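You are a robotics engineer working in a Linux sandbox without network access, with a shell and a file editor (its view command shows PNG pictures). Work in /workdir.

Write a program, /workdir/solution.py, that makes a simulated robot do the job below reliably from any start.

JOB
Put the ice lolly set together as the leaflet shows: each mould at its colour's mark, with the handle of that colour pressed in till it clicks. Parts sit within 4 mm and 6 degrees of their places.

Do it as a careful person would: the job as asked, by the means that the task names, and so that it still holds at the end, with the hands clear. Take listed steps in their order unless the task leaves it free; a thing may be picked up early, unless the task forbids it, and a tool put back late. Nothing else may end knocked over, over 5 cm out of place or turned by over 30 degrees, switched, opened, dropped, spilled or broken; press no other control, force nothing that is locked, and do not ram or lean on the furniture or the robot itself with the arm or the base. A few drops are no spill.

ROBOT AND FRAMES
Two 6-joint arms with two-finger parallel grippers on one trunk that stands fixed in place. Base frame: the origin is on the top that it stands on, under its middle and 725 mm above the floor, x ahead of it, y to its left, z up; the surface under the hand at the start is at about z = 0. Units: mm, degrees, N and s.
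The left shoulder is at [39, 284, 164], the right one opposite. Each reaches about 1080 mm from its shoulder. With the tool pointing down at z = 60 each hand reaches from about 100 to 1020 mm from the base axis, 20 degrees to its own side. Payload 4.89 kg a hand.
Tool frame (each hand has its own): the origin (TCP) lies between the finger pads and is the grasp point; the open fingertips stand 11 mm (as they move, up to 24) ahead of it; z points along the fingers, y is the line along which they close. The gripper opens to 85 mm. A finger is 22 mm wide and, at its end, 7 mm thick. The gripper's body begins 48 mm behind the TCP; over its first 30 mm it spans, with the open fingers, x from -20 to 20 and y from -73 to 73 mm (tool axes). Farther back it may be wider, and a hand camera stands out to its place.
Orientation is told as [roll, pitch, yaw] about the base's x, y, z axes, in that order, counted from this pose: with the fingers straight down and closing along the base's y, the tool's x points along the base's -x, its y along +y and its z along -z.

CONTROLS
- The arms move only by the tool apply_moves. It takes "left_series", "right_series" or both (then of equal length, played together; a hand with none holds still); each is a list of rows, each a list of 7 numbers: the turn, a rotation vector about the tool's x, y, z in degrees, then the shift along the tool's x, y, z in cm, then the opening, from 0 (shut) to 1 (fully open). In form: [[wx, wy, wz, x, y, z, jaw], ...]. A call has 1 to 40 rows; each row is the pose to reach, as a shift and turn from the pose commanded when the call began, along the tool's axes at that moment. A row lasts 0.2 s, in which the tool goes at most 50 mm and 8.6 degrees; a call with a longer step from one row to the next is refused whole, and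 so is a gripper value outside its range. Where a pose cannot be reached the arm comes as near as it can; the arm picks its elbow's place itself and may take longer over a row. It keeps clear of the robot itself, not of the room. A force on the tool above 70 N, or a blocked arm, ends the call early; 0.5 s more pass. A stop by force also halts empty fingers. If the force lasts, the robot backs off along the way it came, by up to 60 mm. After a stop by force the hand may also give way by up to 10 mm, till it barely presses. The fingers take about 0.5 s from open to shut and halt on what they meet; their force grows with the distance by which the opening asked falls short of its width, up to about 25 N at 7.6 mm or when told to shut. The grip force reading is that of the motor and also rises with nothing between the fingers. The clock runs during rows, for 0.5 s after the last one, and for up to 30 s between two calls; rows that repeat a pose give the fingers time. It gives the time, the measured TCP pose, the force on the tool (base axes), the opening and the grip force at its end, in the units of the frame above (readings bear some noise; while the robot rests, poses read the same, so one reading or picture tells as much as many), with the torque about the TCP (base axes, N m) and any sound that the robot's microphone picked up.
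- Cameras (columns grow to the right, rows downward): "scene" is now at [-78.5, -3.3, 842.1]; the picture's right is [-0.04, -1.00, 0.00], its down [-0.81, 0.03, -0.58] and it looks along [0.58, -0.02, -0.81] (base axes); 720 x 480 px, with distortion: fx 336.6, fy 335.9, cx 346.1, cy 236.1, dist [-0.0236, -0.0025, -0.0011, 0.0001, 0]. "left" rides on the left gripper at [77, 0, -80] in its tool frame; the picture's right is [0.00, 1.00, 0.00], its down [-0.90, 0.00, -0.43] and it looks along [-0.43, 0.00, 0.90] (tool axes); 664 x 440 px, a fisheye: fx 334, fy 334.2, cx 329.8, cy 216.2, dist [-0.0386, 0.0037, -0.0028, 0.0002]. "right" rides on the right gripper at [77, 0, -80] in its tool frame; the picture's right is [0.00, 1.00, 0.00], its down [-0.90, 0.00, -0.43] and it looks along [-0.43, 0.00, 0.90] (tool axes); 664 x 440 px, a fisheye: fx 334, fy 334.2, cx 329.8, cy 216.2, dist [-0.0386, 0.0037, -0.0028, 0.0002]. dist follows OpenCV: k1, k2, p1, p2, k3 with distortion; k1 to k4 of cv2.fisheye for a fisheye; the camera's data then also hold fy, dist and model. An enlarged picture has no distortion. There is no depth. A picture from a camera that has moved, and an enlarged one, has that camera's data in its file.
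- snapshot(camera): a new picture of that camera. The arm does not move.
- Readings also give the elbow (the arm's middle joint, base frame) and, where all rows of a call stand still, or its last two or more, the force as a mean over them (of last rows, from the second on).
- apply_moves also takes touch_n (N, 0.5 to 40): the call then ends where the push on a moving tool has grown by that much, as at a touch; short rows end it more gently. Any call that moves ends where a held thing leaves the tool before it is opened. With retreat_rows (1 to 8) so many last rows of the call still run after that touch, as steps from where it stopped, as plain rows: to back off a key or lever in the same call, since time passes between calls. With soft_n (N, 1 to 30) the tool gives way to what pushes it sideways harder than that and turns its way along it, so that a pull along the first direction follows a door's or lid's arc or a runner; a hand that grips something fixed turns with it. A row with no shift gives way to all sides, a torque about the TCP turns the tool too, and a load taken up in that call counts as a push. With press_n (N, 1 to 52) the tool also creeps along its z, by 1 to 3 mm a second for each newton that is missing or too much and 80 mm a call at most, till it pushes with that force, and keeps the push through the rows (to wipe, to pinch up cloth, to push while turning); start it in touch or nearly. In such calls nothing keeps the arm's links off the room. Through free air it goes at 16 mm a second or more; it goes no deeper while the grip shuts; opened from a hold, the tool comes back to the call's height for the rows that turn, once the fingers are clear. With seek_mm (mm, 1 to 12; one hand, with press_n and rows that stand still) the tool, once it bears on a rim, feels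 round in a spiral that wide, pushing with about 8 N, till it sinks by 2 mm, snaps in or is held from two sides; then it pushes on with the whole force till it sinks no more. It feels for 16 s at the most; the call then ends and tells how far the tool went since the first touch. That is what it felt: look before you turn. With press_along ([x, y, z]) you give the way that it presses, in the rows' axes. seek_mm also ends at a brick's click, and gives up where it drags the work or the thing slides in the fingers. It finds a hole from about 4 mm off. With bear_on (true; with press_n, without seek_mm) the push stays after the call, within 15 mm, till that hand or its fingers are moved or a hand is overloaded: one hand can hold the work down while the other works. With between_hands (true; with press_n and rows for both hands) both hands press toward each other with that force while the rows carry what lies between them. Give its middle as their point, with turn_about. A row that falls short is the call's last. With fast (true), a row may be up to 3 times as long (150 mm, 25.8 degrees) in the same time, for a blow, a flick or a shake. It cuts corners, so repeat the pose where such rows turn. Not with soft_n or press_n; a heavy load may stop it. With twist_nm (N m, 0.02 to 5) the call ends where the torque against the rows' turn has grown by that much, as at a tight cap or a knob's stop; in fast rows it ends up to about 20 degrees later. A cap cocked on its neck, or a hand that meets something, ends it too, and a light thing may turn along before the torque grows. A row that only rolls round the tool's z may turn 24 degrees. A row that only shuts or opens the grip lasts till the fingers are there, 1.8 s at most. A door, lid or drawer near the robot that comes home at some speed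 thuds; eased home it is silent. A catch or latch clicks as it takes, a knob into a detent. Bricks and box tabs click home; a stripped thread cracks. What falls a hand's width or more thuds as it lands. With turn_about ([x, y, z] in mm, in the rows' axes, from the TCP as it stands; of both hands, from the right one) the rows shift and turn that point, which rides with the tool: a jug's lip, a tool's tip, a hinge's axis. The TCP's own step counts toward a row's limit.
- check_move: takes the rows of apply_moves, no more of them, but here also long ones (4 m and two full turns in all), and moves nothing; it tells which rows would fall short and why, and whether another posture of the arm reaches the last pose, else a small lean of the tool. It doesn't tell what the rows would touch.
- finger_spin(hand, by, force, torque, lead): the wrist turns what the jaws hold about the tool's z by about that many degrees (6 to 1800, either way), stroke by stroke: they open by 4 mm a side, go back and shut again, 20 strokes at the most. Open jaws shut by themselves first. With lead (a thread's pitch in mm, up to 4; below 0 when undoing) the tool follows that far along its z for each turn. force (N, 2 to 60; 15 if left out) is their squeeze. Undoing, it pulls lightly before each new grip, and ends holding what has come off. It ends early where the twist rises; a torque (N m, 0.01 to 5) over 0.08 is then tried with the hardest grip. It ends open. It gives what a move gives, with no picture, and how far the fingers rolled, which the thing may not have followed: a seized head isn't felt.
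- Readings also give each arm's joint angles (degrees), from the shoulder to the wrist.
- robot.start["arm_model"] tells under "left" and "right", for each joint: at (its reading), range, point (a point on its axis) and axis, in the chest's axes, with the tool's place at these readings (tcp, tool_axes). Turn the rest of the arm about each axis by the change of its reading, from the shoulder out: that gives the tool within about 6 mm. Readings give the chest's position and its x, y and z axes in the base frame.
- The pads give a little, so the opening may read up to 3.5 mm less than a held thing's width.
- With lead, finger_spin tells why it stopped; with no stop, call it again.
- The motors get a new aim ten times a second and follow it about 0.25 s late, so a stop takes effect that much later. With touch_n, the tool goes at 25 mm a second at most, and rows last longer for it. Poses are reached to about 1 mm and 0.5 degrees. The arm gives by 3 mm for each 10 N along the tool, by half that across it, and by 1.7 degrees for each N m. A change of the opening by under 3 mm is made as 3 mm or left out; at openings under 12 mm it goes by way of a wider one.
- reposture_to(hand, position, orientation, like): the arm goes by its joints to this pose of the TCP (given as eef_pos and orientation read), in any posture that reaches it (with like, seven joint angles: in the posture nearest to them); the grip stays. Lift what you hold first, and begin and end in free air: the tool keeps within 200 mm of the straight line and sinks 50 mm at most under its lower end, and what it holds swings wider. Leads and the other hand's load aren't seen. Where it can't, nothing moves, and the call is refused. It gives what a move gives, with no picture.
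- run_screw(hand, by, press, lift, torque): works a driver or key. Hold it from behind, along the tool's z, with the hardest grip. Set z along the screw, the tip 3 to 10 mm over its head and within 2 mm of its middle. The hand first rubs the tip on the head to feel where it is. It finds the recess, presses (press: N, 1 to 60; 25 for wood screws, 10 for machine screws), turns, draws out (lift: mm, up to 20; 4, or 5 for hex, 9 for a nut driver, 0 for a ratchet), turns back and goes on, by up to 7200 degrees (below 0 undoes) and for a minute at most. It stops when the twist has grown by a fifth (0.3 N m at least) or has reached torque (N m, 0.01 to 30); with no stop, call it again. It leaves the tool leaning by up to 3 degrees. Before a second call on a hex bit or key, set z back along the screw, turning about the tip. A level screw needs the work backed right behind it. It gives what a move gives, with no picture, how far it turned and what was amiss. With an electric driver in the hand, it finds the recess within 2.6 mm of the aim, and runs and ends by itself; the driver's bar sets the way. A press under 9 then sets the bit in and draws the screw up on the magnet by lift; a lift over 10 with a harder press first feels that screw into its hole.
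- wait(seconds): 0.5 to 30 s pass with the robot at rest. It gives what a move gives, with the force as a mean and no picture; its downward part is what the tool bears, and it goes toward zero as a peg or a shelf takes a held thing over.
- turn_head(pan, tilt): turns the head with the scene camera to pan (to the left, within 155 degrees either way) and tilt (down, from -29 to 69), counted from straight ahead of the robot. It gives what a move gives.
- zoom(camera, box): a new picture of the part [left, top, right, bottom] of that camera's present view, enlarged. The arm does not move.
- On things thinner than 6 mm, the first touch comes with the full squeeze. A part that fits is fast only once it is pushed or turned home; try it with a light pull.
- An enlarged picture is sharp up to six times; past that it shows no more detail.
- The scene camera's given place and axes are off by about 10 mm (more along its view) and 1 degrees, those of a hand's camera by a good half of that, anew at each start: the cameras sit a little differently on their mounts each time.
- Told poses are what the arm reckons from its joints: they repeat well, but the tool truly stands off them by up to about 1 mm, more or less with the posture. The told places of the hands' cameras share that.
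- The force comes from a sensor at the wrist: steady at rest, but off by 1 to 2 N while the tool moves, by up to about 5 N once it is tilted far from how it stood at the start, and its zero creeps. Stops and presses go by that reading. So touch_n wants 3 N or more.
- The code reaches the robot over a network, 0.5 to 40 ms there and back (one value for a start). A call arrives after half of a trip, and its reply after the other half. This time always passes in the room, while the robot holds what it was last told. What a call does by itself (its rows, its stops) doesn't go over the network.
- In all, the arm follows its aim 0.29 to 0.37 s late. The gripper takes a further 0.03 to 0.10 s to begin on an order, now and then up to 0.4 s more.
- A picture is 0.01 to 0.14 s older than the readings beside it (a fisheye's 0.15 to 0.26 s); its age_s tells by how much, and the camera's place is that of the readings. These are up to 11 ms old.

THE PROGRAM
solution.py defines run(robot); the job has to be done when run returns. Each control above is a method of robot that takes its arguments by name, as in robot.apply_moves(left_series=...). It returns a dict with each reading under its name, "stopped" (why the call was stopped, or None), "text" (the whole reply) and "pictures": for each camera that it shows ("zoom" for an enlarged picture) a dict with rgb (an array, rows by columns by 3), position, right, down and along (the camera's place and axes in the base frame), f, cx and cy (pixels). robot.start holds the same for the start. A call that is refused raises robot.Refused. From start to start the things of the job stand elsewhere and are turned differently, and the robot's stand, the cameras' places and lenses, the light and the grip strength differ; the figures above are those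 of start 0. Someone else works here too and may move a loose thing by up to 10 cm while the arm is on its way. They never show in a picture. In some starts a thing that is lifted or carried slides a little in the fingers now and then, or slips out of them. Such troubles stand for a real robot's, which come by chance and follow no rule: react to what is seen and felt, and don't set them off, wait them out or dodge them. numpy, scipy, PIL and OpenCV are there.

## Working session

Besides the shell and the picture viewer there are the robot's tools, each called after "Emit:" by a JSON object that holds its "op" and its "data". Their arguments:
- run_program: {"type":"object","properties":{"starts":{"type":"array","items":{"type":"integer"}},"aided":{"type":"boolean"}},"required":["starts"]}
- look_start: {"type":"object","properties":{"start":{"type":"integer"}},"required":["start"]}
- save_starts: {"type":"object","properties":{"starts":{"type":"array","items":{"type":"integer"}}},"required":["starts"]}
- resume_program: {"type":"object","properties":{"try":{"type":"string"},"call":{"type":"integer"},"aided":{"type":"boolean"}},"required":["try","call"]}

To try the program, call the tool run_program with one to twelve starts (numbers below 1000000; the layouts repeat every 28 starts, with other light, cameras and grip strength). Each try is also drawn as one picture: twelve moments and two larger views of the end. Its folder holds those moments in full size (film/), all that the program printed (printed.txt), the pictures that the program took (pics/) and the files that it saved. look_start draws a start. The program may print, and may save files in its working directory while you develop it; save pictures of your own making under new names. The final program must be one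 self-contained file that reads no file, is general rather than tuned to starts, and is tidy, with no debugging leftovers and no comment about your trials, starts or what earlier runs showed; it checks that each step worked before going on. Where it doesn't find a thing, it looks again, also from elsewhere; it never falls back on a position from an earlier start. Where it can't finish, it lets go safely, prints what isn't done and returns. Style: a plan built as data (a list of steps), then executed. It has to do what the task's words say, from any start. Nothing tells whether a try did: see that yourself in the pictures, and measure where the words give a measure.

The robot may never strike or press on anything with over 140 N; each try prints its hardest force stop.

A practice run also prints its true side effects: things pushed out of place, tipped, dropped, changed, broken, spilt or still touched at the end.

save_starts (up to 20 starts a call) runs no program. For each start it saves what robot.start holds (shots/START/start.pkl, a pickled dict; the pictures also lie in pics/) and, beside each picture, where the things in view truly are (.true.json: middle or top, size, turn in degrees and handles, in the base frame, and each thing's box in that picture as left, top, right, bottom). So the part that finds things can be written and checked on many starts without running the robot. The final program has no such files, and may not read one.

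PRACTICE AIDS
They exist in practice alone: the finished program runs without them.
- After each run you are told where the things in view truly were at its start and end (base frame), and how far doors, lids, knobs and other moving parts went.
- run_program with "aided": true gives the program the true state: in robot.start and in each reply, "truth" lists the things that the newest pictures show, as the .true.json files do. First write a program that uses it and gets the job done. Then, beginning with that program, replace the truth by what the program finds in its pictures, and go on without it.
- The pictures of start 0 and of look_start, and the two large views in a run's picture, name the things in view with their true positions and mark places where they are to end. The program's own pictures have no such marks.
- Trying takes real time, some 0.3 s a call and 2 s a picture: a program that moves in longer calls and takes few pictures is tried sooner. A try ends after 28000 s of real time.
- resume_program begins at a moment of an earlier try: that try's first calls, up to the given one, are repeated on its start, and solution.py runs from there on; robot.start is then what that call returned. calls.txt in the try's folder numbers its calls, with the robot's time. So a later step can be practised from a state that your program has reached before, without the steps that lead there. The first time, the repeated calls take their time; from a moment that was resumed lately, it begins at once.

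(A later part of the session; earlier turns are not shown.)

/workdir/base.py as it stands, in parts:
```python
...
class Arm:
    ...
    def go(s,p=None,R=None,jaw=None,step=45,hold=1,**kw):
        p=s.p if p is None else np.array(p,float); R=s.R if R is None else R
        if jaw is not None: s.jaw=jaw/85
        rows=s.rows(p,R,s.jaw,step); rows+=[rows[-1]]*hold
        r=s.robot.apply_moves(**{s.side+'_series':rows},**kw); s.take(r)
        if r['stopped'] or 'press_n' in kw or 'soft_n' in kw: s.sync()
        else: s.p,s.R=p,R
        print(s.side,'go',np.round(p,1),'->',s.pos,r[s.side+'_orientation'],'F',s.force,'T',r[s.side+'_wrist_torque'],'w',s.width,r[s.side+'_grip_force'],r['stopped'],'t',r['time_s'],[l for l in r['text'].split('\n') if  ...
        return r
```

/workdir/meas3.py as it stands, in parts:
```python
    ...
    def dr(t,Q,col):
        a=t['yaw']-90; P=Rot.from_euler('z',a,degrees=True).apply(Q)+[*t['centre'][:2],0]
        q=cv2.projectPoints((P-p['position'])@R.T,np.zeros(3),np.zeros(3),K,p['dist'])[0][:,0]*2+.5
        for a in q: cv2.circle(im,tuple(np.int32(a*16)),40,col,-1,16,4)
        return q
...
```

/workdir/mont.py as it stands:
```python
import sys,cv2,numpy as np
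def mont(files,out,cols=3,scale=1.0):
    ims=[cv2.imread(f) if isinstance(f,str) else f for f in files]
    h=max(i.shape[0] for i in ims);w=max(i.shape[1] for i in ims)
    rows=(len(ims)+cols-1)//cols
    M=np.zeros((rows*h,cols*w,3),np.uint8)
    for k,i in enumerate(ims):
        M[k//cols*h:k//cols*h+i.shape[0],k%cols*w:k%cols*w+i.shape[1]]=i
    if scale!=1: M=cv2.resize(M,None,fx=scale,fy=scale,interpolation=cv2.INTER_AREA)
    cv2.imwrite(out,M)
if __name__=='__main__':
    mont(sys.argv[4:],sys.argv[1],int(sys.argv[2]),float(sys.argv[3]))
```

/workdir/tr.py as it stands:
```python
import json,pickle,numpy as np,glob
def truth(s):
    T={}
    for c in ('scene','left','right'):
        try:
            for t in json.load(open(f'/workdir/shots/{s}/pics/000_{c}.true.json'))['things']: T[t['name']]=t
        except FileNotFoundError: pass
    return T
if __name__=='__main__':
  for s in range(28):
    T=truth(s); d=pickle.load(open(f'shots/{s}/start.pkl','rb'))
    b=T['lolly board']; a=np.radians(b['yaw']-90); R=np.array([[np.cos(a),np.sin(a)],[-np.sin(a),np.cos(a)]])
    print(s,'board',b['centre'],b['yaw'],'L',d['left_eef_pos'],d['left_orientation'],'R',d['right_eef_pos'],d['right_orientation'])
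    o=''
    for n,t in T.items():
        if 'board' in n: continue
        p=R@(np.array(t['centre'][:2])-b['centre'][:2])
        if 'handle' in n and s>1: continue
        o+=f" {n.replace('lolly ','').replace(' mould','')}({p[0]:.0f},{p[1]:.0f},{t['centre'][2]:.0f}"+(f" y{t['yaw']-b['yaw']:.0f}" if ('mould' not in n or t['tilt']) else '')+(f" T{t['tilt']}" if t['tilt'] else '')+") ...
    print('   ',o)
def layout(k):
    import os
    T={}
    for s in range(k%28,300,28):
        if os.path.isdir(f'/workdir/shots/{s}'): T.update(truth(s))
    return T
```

```bash
cd /workdir; sed -e "s/'hardest press of base, trunk or arm so far/'HP/; s/the commanded pose[^']*'//g" runs/008_start14/printed.txt | head -42 | cut -c1-330; F=($(ls runs/008_start14/pics/*.png | tail -n +4)); python3 mont.py m.png 3 0.8 ${F[@]:0:9}
```

```text
right go [ 400. -200.  400.] -> [ 400.1 -199.9  399.9] [0.0, -0.1, 0.0] F [-0.4 -0.1 -0.7] T [0.01, -0.06, -0.01] w 85.2 0.0 None t 1.7 []
left go [330. 260. 400.] -> [330.2 260.  399.9] [0.2, 49.9, 40.3] F [ 0.1  0.2 -1.5] T [-0.12, 0.22, 0.03] w 85.2 0.2 None t 4.2 []
right go [ 168.  -180.   353.7] -> [ 368.6 -190.8  389.9] [-1.3, -8.1, 17.9] F [-0.8 -0.6 -0.3] T [0.09, -0.12, 0.01] w 35.2 0.0 stopped in row 5 (right hand): the arm was blocked (forearm on something outside); the right forearm leant on something, up to 47 N', 'HP: 46 N', 'stops so far: 1', 'stopped in row 5 (right hand): the 
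right go [  88.  -180.   303.7] -> [ 364.6 -185.7  383.2] [-1.3, -8.1, 17.9] F [-0.9 -0.2  0.3] T [0.03, -0.13, 0.0] w 35.2 0.0 stopped in row 3 (right hand): the arm was blocked (forearm on something outside); the right forearm leant on something, up to 55 N', 'HP: 47 N', 'stops so far: 2', 'stopped in row 3 (right hand): the a
[18.1, -22.1, 0.0, 104.6, 90.7, 91.3, 0.1]
    lolly leaflet [168.0, -92.0, 133.0] 90.0 0
right go [ 114.  -150.   258.7] -> [ 359.8 -179.8  371.5] [-1.3, -7.7, 18.0] F [-1.  -0.4  0. ] T [0.06, -0.14, 0.0] w 35.2 0.1 stopped in row 4 (right hand): the arm was blocked (forearm on something outside); the right forearm leant on something, up to 70 N', 'HP: 70 N', 'stops so far: 3', 'stopped in row 4 (right hand): the a
right go [ 359.8 -179.8  371.5] -> [ 359.9 -179.8  371.5] [-1.3, -7.7, 18.0] F [-1.2 -0.3  0.1] T [0.04, -0.17, -0.01] w 0.0 26.6 None t 11.9 ['HP: 70 N', 'stops so far: 3']
    lolly leaflet [168.0, -92.0, 133.0] 90.0 0
right go [ 114.  -122.   258.7] -> [ 349.4 -170.9  358.9] [-1.3, -7.4, 18.1] F [-1.  -0.5 -0.3] T [0.07, -0.15, 0.0] w 0.0 26.8 stopped in row 6 (right hand): the arm was blocked (forearm on something outside); the right forearm leant on something, up to 82 N', 'HP: 81 N', 'stops so far: 4', 'stopped in row 6 (right hand): the a
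right go [114.  -94.  258.7] -> [ 332.  -158.3  342.2] [-1.3, -7.1, 18.2] F [-1.   0.3  0.1] T [-0.03, -0.14, -0.02] w 0.0 27.1 stopped in row 6 (right hand): the arm was blocked (forearm on something outside); the right forearm leant on something, up to 103 N', 'HP: 101 N', 'stops so far: 5', 'stopped in row 6 (right hand): the
right go [114.  -66.  258.7] -> [114.3 -66.  259.5] [-1.4, -7.2, 18.2] F [ 1.4 -1.5  2.4] T [0.05, -0.03, 0.02] w 0.0 26.4 None t 24.2 ['the right upper arm leant on something, up to 6 N', 'HP: 101 N', 'stops so far: 5']
right go [114.  -38.  258.7] -> [114.7 -37.9 258.9] [-1.4, -7.1, 18.2] F [ 1. -1.  2.] T [0.0, -0.16, 0.0] w 0.0 26.9 None t 25.6 ['HP: 101 N', 'stops so far: 5']
    lolly leaflet [145.0, -85.0, 134.0] 93.0 1
[65.6, -17.7, 0.0, 119.0, 105.0, 96.2, 47.3]
right go [ 114.  -150.   258.7] -> [ 114.8 -134.1  259. ] [-1.3, -7.1, 18.1] F [-0.2  0.6  0.1] T [-0.01, -0.11, -0.01] w 0.0 27.1 stopped in row 14 (right hand): the arm was blocked (hand on something outside); the right upper arm leant on something, up to 22 N', 'HP: 101 N', 'stops so far: 6', 'stopped in row 14 (right hand): 
right go [ 114.8 -134.1  259. ] -> [ 115.  -134.2  259.2] [-1.3, -7.2, 18.1] F [ 1.2 -1.   1. ] T [0.0, -0.06, -0.02] w 34.8 0.1 None t 30.4 ['the right upper arm leant on something, up to 6 N', 'HP: 101 N', 'stops so far: 6']
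right go [  88.  -180.   303.7] -> [ 114.7 -135.3  260.4] [-1.5, -7.0, 18.0] F [1.2 0.3 0.8] T [-0.04, -0.05, -0.03] w 34.8 0.0 stopped in row 2 (right hand): the arm was blocked (upper arm on something outside); the right upper arm leant on something, up to 63 N', 'HP: 101 N', 'stops so far: 7', 'stopped in row 2 (right hand): 
    lolly leaflet [138.0, -97.0, 134.0] 89.0 1
right go [ 168.  -180.   353.7] -> [ 128.1 -147.6  290. ] [-1.2, -6.4, 19.1] F [ 0.1 -0.2  0.5] T [0.04, 0.02, 0.01] w 34.8 0.0 stopped in row 3 (right hand): the arm was blocked (forearm on something outside); the right forearm leant on something, up to 324 N', 'HP: 316 N', 'stops so far: 8', 'stopped in row 3 (right hand): the
right go [ 400. -150.  400.] -> [ 129.1 -146.9  290.6] [-1.2, -6.4, 19.4] F [-0.3 -0.2 -0.3] T [0.04, -0.06, 0.01] w 34.8 0.1 stopped in row 2 (right hand): the arm was blocked (forearm on something outside); the right forearm leant on something, up to 79 N', 'HP: 316 N', 'stops so far: 9', 'stopped in row 2 (right hand): the ar
left go [500. 300. 300.] -> [500.  300.6 300.3] [0.1, 0.0, 0.2] F [-0.4 -0.2  0.1] T [0.03, -0.08, 0.02] w 85.2 0.2 None t 36.3 ['the right forearm leant on something, up to 51 N', 'HP: 316 N', 'stops so far: 9']
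right go [390.  10. 120.] -> [389.8  10.1 119.9] [-1.2, -6.3, 19.3] F [-0.6 -0.4  0.6] T [0.06, -0.09, 0.0] w 74.8 0.0 None t 38.8 ['the right forearm leant on something, up to 25 N', 'HP: 316 N', 'stops so far: 9']
right go [390.  10.  42.] -> [389.6  12.2  48. ] [0.0, -6.4, 19.4] F [-3.8  2.6 14.5] T [0.61, 0.35, 0.12] w 77.2 7.2 None t 40.9 ['HP: 316 N', 'stops so far: 9']
right go [390.  10.  42.] -> [390.5  15.9  58.4] [-0.2, -6.8, 19.2] F [-6.1 13.  36.5] T [0.29, 0.36, -0.11] w 0.0 26.0 None t 43.1 ['HP: 316 N', 'stops so far: 9']
right go [390.  10. 100.] -> [389.9  10.   85.9] [-1.3, -6.5, 19.4] F [-0.3 -0.3 -0.3] T [0.07, -0.06, -0.01] w 0.0 29.1 stopped in row 4 (right hand): the held thing left the tool; HP: 316 N', 'stops so far: 9', 'stopped in row 4 (right hand): the held thing left the tool; ]
    lolly frame [393.0, 8.0, 30.0] 89.0 0
right go [550. -35. 100.] -> [550.5 -35.2  99.3] [-1.3, -6.4, 19.4] F [-0.7  0.4 -0.1] T [-0.06, -0.11, -0.01] w 0.0 28.8 None t 46.6 ['HP: 316 N', 'stops so far: 9']
right go [550. -35.  82.] -> [550.2 -35.3  81.8] [-1.3, -6.5, 19.4] F [-0.8 -0.2  0.5] T [0.04, -0.11, 0.02] w 0.0 28.8 None t 47.9 ['HP: 316 N', 'stops so far: 9']
    lolly frame [393.0, 8.0, 30.0] 89.0 0
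right go [550. -35.  62.] -> [550.3 -35.3  61.9] [-1.3, -6.5, 19.4] F [-0.4 -0.1  0.6] T [0.03, -0.05, 0.0] w 0.0 28.6 None t 49.6 ['HP: 316 N', 'stops so far: 9']
    lolly frame [393.0, 8.0, 30.0] 89.0 0
right go [550. -35.  62.] -> [550.3 -35.3  61.9] [-1.3, -6.5, 19.4] F [-0.6  0.1  0.4] T [0.0, -0.08, 0.0] w 65.3 0.0 None t 51.3 ['HP: 316 N', 'stops so far: 9']
right go [550. -35. 150.] -> [550.4 -35.3 149.6] [-1.3, -6.5, 19.4] F [-1.  -0.6 -0.6] T [0.09, -0.16, 0.0] w 65.3 0.1 None t 53.2 ['HP: 316 N', 'stops so far: 9']
    lolly frame [393.0, 8.0, 30.0] 89.0 0
right go [ 465. -210.  170.] -> [ 465.3 -210.5  169.4] [-1.2, -6.5, 19.4] F [-0.2 -0.1  0.1] T [0.0, -0.02, 0.0] w 55.2 0.1 None t 55.0 ['HP: 316 N', 'stops so far: 9']
right go [ 465. -210.   78.] -> [ 465.1 -209.9   77.3] [-1.3, -6.5, 19.4] F [-0.6 -0.4  0.5] T [0.07, -0.07, 0.03] w 55.2 0.1 None t 57.3 ['HP: 316 N', 'stops so far: 9']
right go [ 465. -210.   78.] -> [ 465.1 -209.9   77.5] [-1.3, -6.5, 19.4] F [-0.4  0.   0.7] T [0.03, -0.06, 0.01] w 34.5 35.4 None t 59.0 ['HP: 316 N', 'stops so far: 9']
right go [ 465. -210.  160.] -> [ 465.1 -209.8  159.8] [-1.3, -6.5, 19.4] F [-0.3  0.2 -0.5] T [-0.03, -0.05, 0.0] w 34.5 35.4 None t 61.1 ['HP: 316 N', 'stops so far: 9']
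    yellow lolly mould [465.0, -211.0, 131.0] 91.0 1
right go [550. -61. 160.] -> [549.8 -61.  159.8] [0.2, -0.1, 89.9] F [-0.8 -0.5  0.1] T [0.06, -0.14, -0.01] w 34.5 35.8 None t 63.8 ['HP: 316 N', 'stops so far: 9']
right go [550. -61. 134.] -> [550.1 -61.1 133.6] [0.2, -0.1, 89.8] F [-0.4 -0.2  0. ] T [0.02, -0.06, -0.01] w 34.5 35.7 None t 65.3 ['HP: 316 N', 'stops so far: 9']
```

View /workdir/m.png

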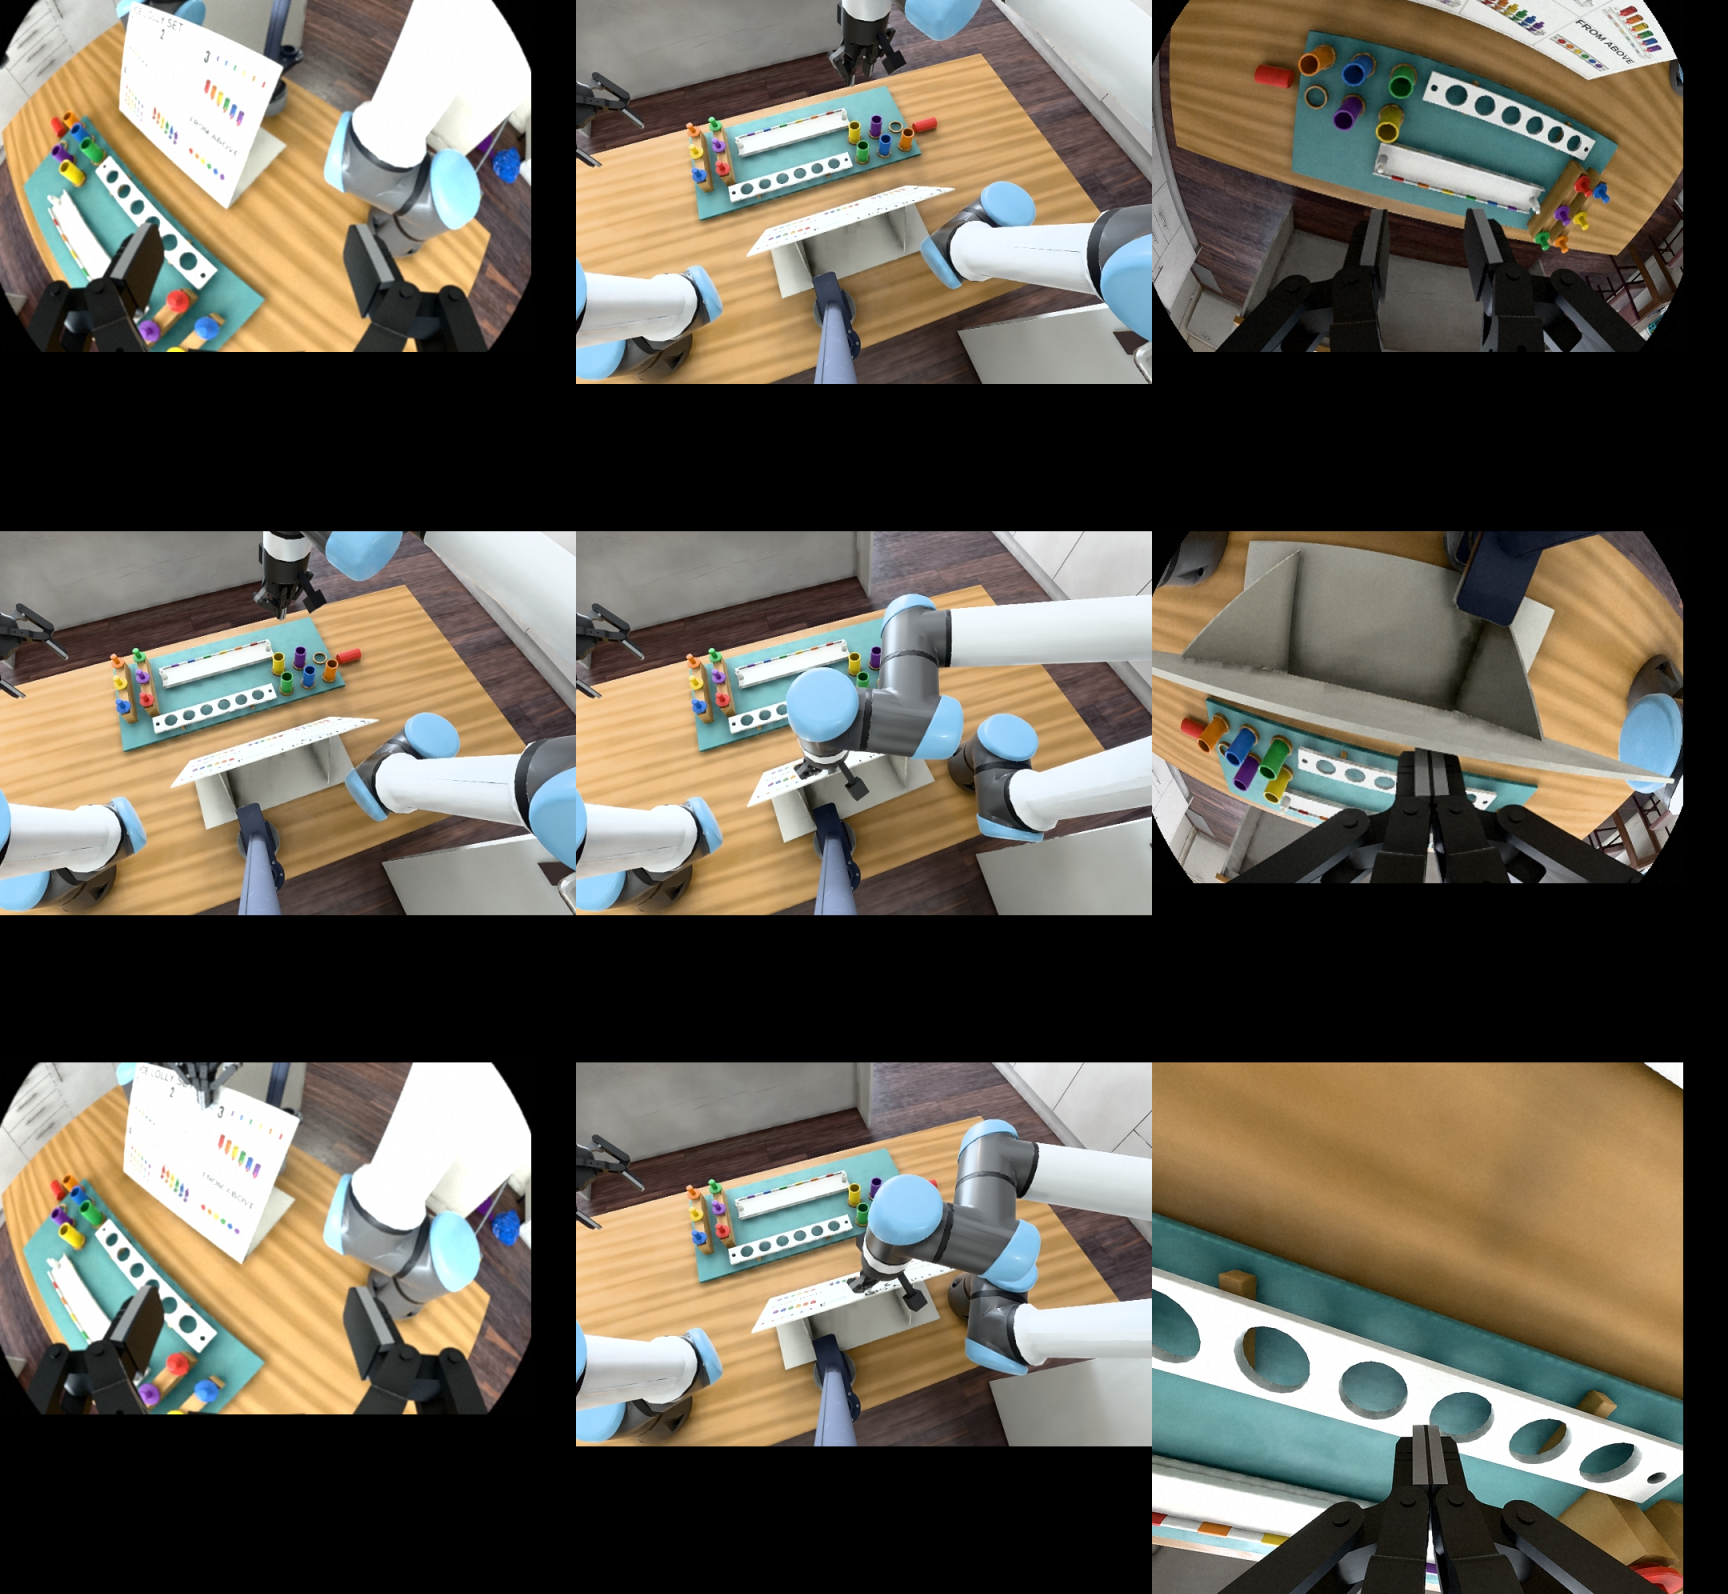

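```bash
cd /workdir; python3 - <<'E'
s=open('base.py').read()
s=s.replace("        return r\n","        if r['stopped'] and 'touch_n' not in kw and 'press_n' not in kw: raise RuntimeError(r['stopped'])\n        return r\n")
open('base.py','w').write(s)
E
cat base.py > solution.py; cat >> solution.py <<'E'
def run(robot):
    out=[]
    for pan,tilt in [(-70,40),(-120,50),(-120,5),(-155,30),(155,30),(110,35)]:
        robot.turn_head(pan=pan,tilt=tilt); out.append(robot.snapshot(camera='scene')['pictures']['scene'])
    pickle.dump(out,open('out.pkl','wb'))
E
```

```text
(no output)
```

Emit:
{"op": "run_program", "data": {"starts": [14,6,1], "aided": true}}

```text
start 14: the program ran to its end; ended at 12 s after 12 calls; force stops 0; side effects: none; picture: runs/009_start14/film.png
truly, at the start (base frame, mm): lolly frame middle [390.0, 10.0, 30.0], turned 90.0 degrees; red lolly mould middle [443.0, -441.0, 17.0], turned 0.0 degrees; orange lolly mould middle [390.0, -350.0, 48.0], turned 90.0 degrees; yellow lolly mould middle [465.0, -210.0, 48.0], turned 90.0 degrees; green lolly mould middle [390.0, -210.0, 48.0], turned 90.0 degrees; blue lolly mould middle [390.0, -280.0, 48.0], turned 90.0 degrees; purple lolly mould middle [465.0, -280.0, 48.0], turned 90.0 degrees; red lolly handle middle [450.0, 185.0, 64.0], turned 90.0 degrees; orange lolly handle middle [610.0, 250.0, 64.0], turned 90.0 degrees; yellow lolly handle middle [530.0, 250.0, 64.0], turned 90.0 degrees; green lolly handle middle [610.0, 185.0, 64.0], turned 90.0 degrees; blue lolly handle middle [450.0, 250.0, 64.0], turned 90.0 degrees; purple lolly handle middle [530.0, 185.0, 64.0], turned 90.0 degrees; lolly stand middle [550.0, -35.0, 39.0], turned 90.0 degrees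; lolly board middle [500.0, -50.0, 33.0], turned 90.0 degrees; lolly leaflet middle [168.0, -92.0, 133.0], turned 90.0 degrees
truly, at the end (base frame, mm): lolly frame middle [390.0, 10.0, 30.0], turned 90.0 degrees; red lolly mould middle [443.0, -441.0, 17.0], turned 0.0 degrees; orange lolly mould middle [390.0, -350.0, 48.0], turned 90.0 degrees; yellow lolly mould middle [465.0, -210.0, 48.0], turned 90.0 degrees; green lolly mould middle [390.0, -210.0, 48.0], turned 90.0 degrees; blue lolly mould middle [390.0, -280.0, 48.0], turned 90.0 degrees; purple lolly mould middle [465.0, -280.0, 48.0], turned 90.0 degrees; red lolly handle middle [450.0, 185.0, 64.0], turned 90.0 degrees; orange lolly handle middle [610.0, 250.0, 64.0], turned 90.0 degrees; yellow lolly handle middle [530.0, 250.0, 64.0], turned 90.0 degrees; green lolly handle middle [610.0, 185.0, 64.0], turned 90.0 degrees; blue lolly handle middle [450.0, 250.0, 64.0], turned 90.0 degrees; purple lolly handle middle [530.0, 185.0, 64.0], turned 90.0 degrees; lolly stand middle [550.0, -35.0, 39.0], turned 90.0 degrees; lolly board middle [500.0, -50.0, 33.0], turned 90.0 degrees; lolly leaflet middle [168.0, -92.0, 133.0], turned 90.0 degrees

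start 6: the program ran to its end; ended at 13 s after 12 calls; force stops 0; side effects: none; picture: runs/009_start6/film.png
truly, at the start (base frame, mm): lolly frame middle [390.0, -140.0, 30.0], turned 90.0 degrees; red lolly mould middle [504.0, -495.0, 48.0], turned -46.0 degrees; orange lolly mould middle [372.0, -536.0, 48.0], turned 10.0 degrees; yellow lolly mould middle [465.0, -360.0, 48.0], turned 90.0 degrees; green lolly mould middle [390.0, -360.0, 48.0], turned 90.0 degrees; blue lolly mould middle [390.0, -430.0, 48.0], turned 90.0 degrees; purple lolly mould middle [465.0, -430.0, 48.0], turned 90.0 degrees; red lolly handle middle [450.0, 35.0, 64.0], turned 90.0 degrees; orange lolly handle middle [610.0, 100.0, 64.0], turned 90.0 degrees; yellow lolly handle middle [530.0, 100.0, 64.0], turned 90.0 degrees; green lolly handle middle [610.0, 35.0, 64.0], turned 90.0 degrees; blue lolly handle middle [450.0, 100.0, 64.0], turned 90.0 degrees; purple lolly handle middle [530.0, 35.0, 64.0], turned 90.0 degrees; lolly board middle [500.0, -200.0, 33.0], turned 90.0 degrees; lolly stand middle [550.0, -185.0, 39.0], turned 90.0 degrees; lolly leaflet middle [197.0, -115.0, 133.0], turned 88.0 degrees
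truly, at the end (base frame, mm): lolly frame middle [390.0, -140.0, 30.0], turned 90.0 degrees; red lolly mould middle [504.0, -495.0, 48.0], turned -46.0 degrees; orange lolly mould middle [372.0, -536.0, 48.0], turned 10.0 degrees; yellow lolly mould middle [465.0, -360.0, 48.0], turned 90.0 degrees; green lolly mould middle [390.0, -360.0, 48.0], turned 90.0 degrees; blue lolly mould middle [390.0, -430.0, 48.0], turned 90.0 degrees; purple lolly mould middle [465.0, -430.0, 48.0], turned 90.0 degrees; red lolly handle middle [450.0, 35.0, 64.0], turned 90.0 degrees; orange lolly handle middle [610.0, 100.0, 64.0], turned 90.0 degrees; yellow lolly handle middle [530.0, 100.0, 64.0], turned 90.0 degrees; green lolly handle middle [610.0, 35.0, 64.0], turned 90.0 degrees; blue lolly handle middle [450.0, 100.0, 64.0], turned 90.0 degrees; purple lolly handle middle [530.0, 35.0, 64.0], turned 90.0 degrees; lolly board middle [500.0, -200.0, 33.0], turned 90.0 degrees; lolly stand middle [550.0, -185.0, 39.0], turned 90.0 degrees; lolly leaflet middle [197.0, -115.0, 133.0], turned 88.0 degrees

start 1: the program ran to its end; ended at 13 s after 12 calls; force stops 0; side effects: none; picture: runs/009_start1/film.png
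truly, at the start (base frame, mm): lolly frame middle [269.0, -71.0, 30.0], turned 135.0 degrees; red lolly mould middle [679.0, -313.0, 17.0], turned -136.0 degrees; orange lolly mould middle [590.0, -340.0, 36.0], turned 134.0 degrees; yellow lolly mould middle [477.0, -173.0, 48.0], turned 135.0 degrees; green lolly mould middle [424.0, -226.0, 48.0], turned 135.0 degrees; blue lolly mould middle [474.0, -276.0, 48.0], turned 135.0 degrees; purple lolly mould middle [527.0, -223.0, 48.0], turned 135.0 degrees; red lolly handle middle [187.0, 95.0, 64.0], turned 135.0 degrees; orange lolly handle middle [255.0, 255.0, 64.0], turned 135.0 degrees; yellow lolly handle middle [198.0, 198.0, 64.0], turned 135.0 degrees; green lolly handle middle [301.0, 209.0, 64.0], turned 135.0 degrees; blue lolly handle middle [141.0, 141.0, 64.0], turned 135.0 degrees; purple lolly handle middle [244.0, 152.0, 64.0], turned 135.0 degrees; lolly stand middle [414.0, 11.0, 39.0], turned 135.0 degrees; lolly leaflet middle [169.0, -243.0, 133.0], turned 134.0 degrees; lolly board middle [389.0, -35.0, 33.0], turned 135.0 degrees
truly, at the end (base frame, mm): lolly frame middle [269.0, -71.0, 30.0], turned 135.0 degrees; red lolly mould middle [679.0, -313.0, 17.0], turned -136.0 degrees; orange lolly mould middle [590.0, -340.0, 36.0], turned 134.0 degrees; yellow lolly mould middle [477.0, -173.0, 48.0], turned 135.0 degrees; green lolly mould middle [424.0, -226.0, 48.0], turned 135.0 degrees; blue lolly mould middle [474.0, -276.0, 48.0], turned 135.0 degrees; purple lolly mould middle [527.0, -223.0, 48.0], turned 135.0 degrees; red lolly handle middle [187.0, 95.0, 64.0], turned 135.0 degrees; orange lolly handle middle [255.0, 255.0, 64.0], turned 135.0 degrees; yellow lolly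 handle middle [198.0, 198.0, 64.0], turned 135.0 degrees; green lolly handle middle [301.0, 209.0, 64.0], turned 135.0 degrees; blue lolly handle middle [141.0, 141.0, 64.0], turned 135.0 degrees; purple lolly handle middle [244.0, 152.0, 64.0], turned 135.0 degrees; lolly stand middle [414.0, 11.0, 39.0], turned 135.0 degrees; lolly leaflet middle [169.0, -243.0, 133.0], turned 134.0 degrees; lolly board middle [389.0, -35.0, 33.0], turned 135.0 degrees
```

```bash
cd /workdir; ls runs; F=(); for d in $(ls -d runs/* | tail -3); do F+=($(ls $d/pics/*scene.png | tail -n 6)); done; python3 mont.py m.png 3 0.7 ${F[@]}
```

```text
003_start0
004_start0
005_start0
008_start14
009_start1
009_start14
009_start6
```

View /workdir/m.png

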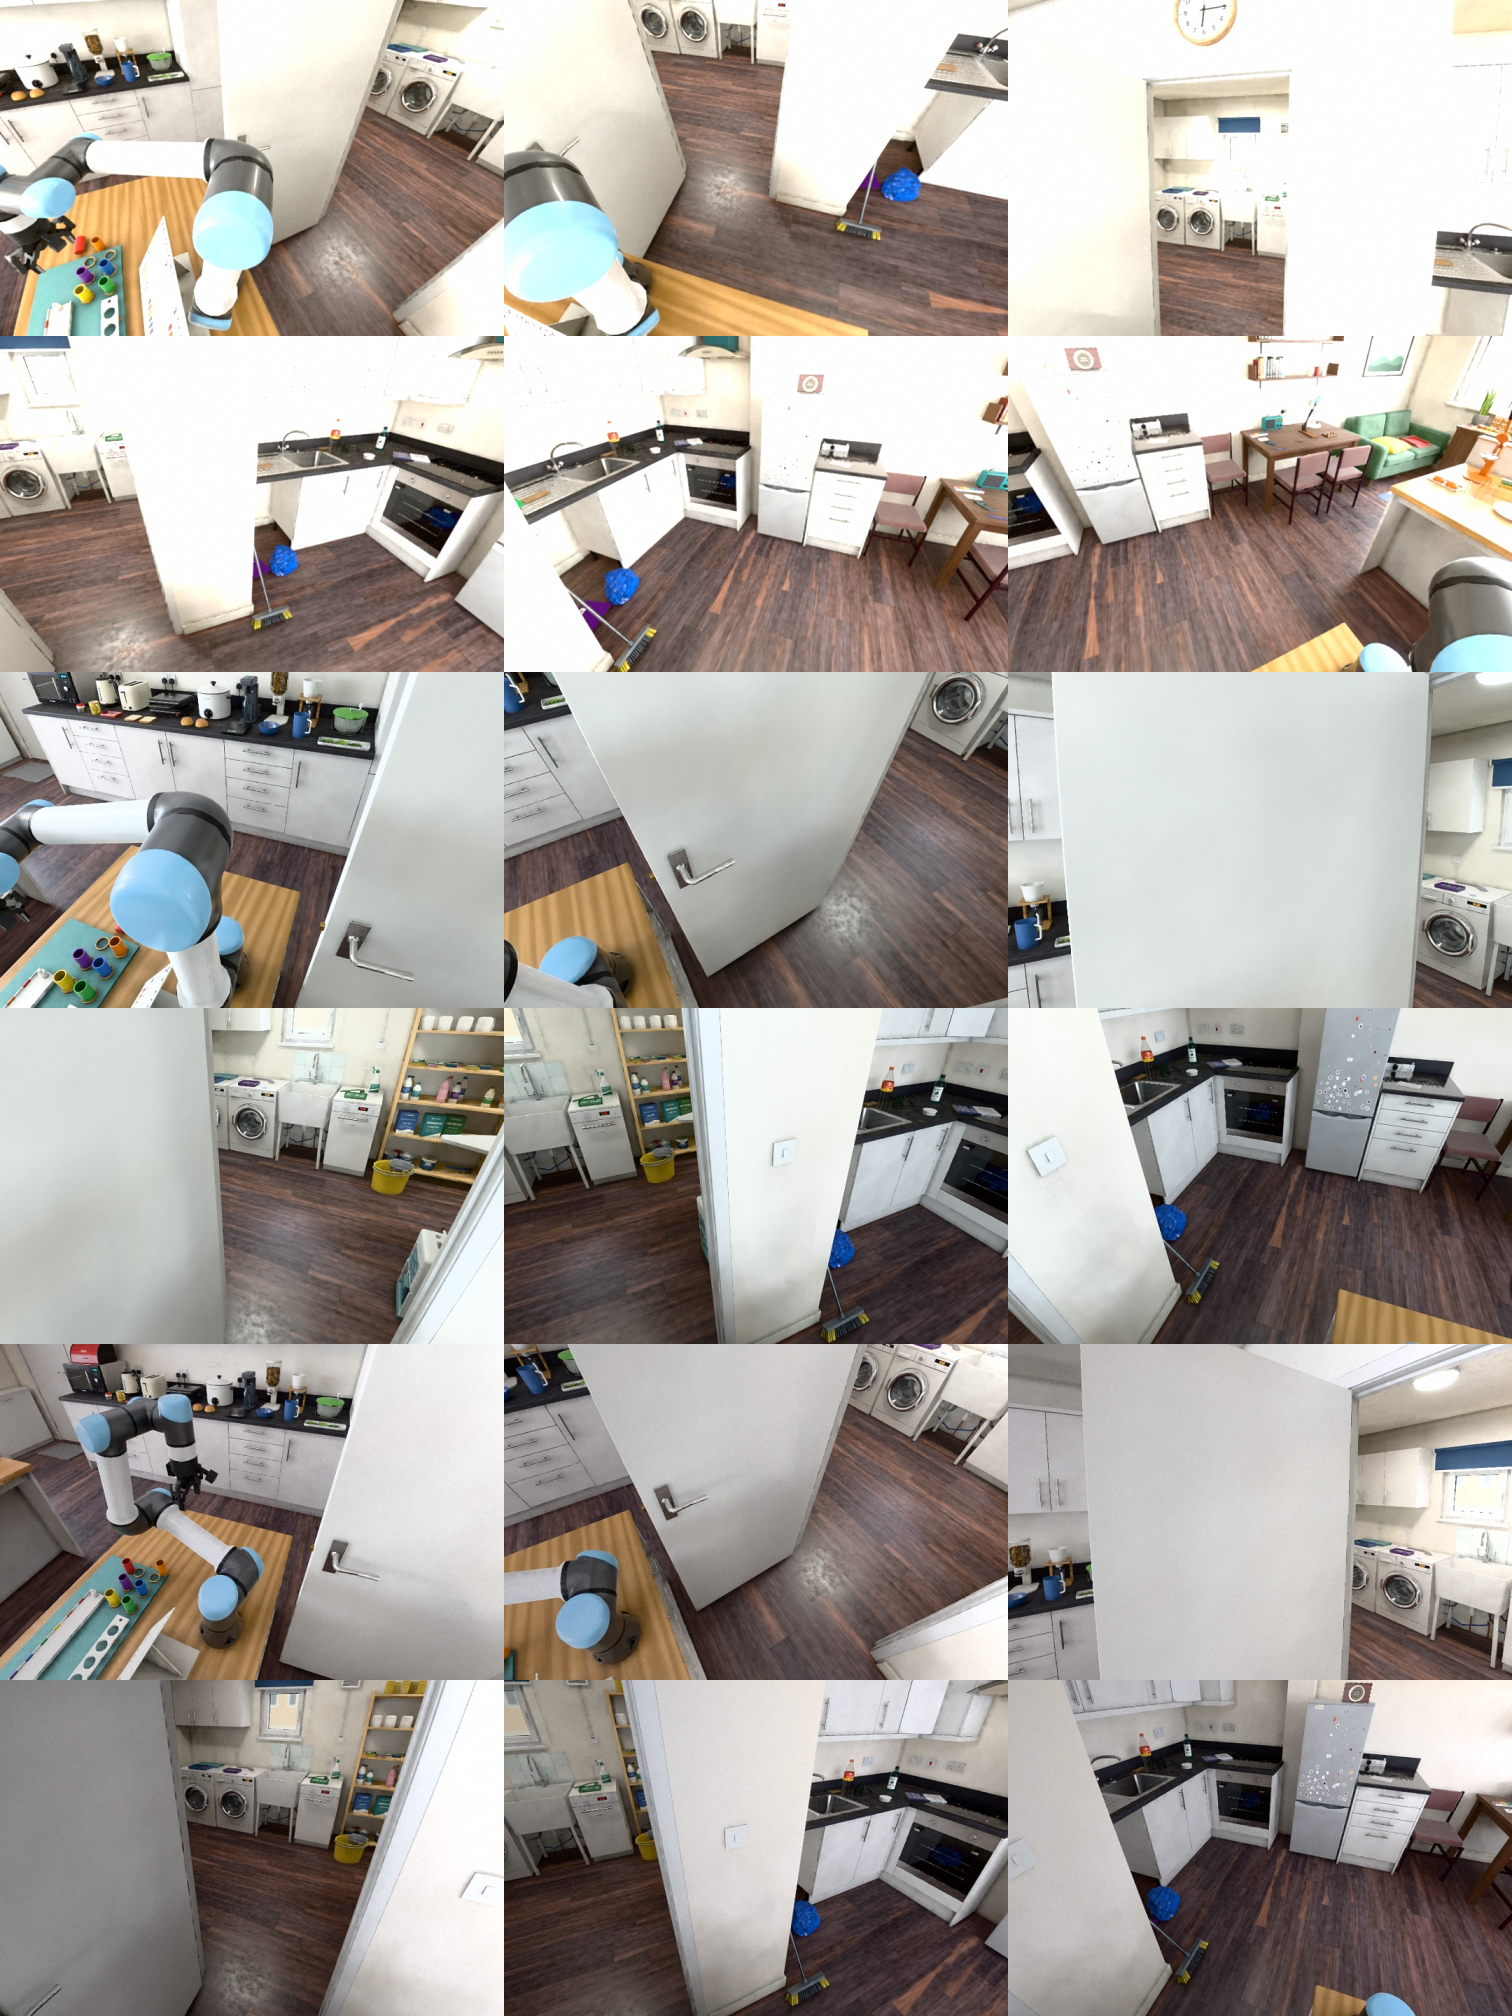

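```bash
cd /workdir; cat > door.py <<'E'
import numpy as np,cv2,pickle
from tr import *
from mont import mont
np.set_printoptions(precision=0,suppress=True)
def board(s):
    b=layout(s)['lolly stand']; a=np.radians(b['yaw']-90); Rz=np.array([[np.cos(a),-np.sin(a),0],[np.sin(a),np.cos(a),0],[0,0,1]]); return np.array([*b['centre'][:2],0])-Rz@[50,15,0],Rz
def hit(s,p,px,z):
    K=np.array([[p['f'],0,p['cx']],[0,p['fy'],p['cy']],[0,0,1]]); R=np.array([p['right'],p['down'],p['along']]).T
    d=R@np.append(cv2.undistortPoints(np.array([[px]],float),K,p['dist'])[0,0],1); P=p['position']+d*(z-p['position'][2])/d[2]
    c,Rz=board(s); return P[:2],(Rz.T@(P-c))[:2]
if __name__=='__main__':
  for s,i,px,z in [(14,1,(293,433),-715),(14,1,(451,337),-715),(6,1,(281,377),-715),(6,1,(413,299),-715),(1,1,(260,253),-715),(1,0,(464,317),-715),(1,0,(389,347),-715),(14,0,(429,313),0),(14,0,(195,250),0),(6,0,(419,274),0),(6,0,(180,240),0),(14,5,(476,402),0),(14,3,(565,478),-725)]:
    print(s,z,*hit(s,pickle.load(open(f'runs/009_start{s}/out.pkl','rb'))[i],px,z))
  I=[]
  for s in [0,3,9,10,11,12,14,16,19,20,118,5,1,40,54,38]:
    p=pickle.load(open(f'shots/{s}/start.pkl','rb'))['pictures']['scene']; c,Rz=board(s)
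    K=np.array([[p['f'],0,p['cx']],[0,p['fy'],p['cy']],[0,0,1]]); R=np.array([p['right'],p['down'],p['along']])
    im=p['rgb'][...,::-1].copy()
    P=np.array([[-660,-400,z] for z in range(-715,600,60)])@Rz.T+c; Q=(P-p['position'])@R.T; Q=Q[Q[:,2]>np.abs(Q[:,:2]).max(1)*.6]
    if len(Q):
      for q in cv2.projectPoints(Q,np.zeros(3),np.zeros(3),K,p['dist'])[0][:,0]: cv2.circle(im,tuple(np.int32(q)),2,(255,0,255),-1)
    im=im[260:,400:].copy(); cv2.putText(im,str(s),(5,20),0,.7,(0,0,255),2); I.append(im)
  mont(I,'m.png',4)
E
python3 door.py
```

```text
14 -715 [-213. -485.] [-713. -435.]
14 -715 [-966. -492.] [-1466.  -442.]
6 -715 [-188. -636.] [-688. -436.]
6 -715 [-946. -660.] [-1446.  -460.]
1 -715 [ -338. -1356.] [-1448.  -420.]
1 -715 [ -385. -1399.] [-1513.  -417.]
1 -715 [  -20. -1060.] [-1014.  -436.]
14 0 [-106. -824.] [-606. -774.]
14 0 [ 673. -820.] [ 173. -770.]
6 0 [ -86. -948.] [-586. -748.]
6 0 [ 836. -806.] [ 336. -606.]
14 0 [-81. 712.] [-581.  762.]
14 -725 [-1388.   388.] [-1888.   438.]
```

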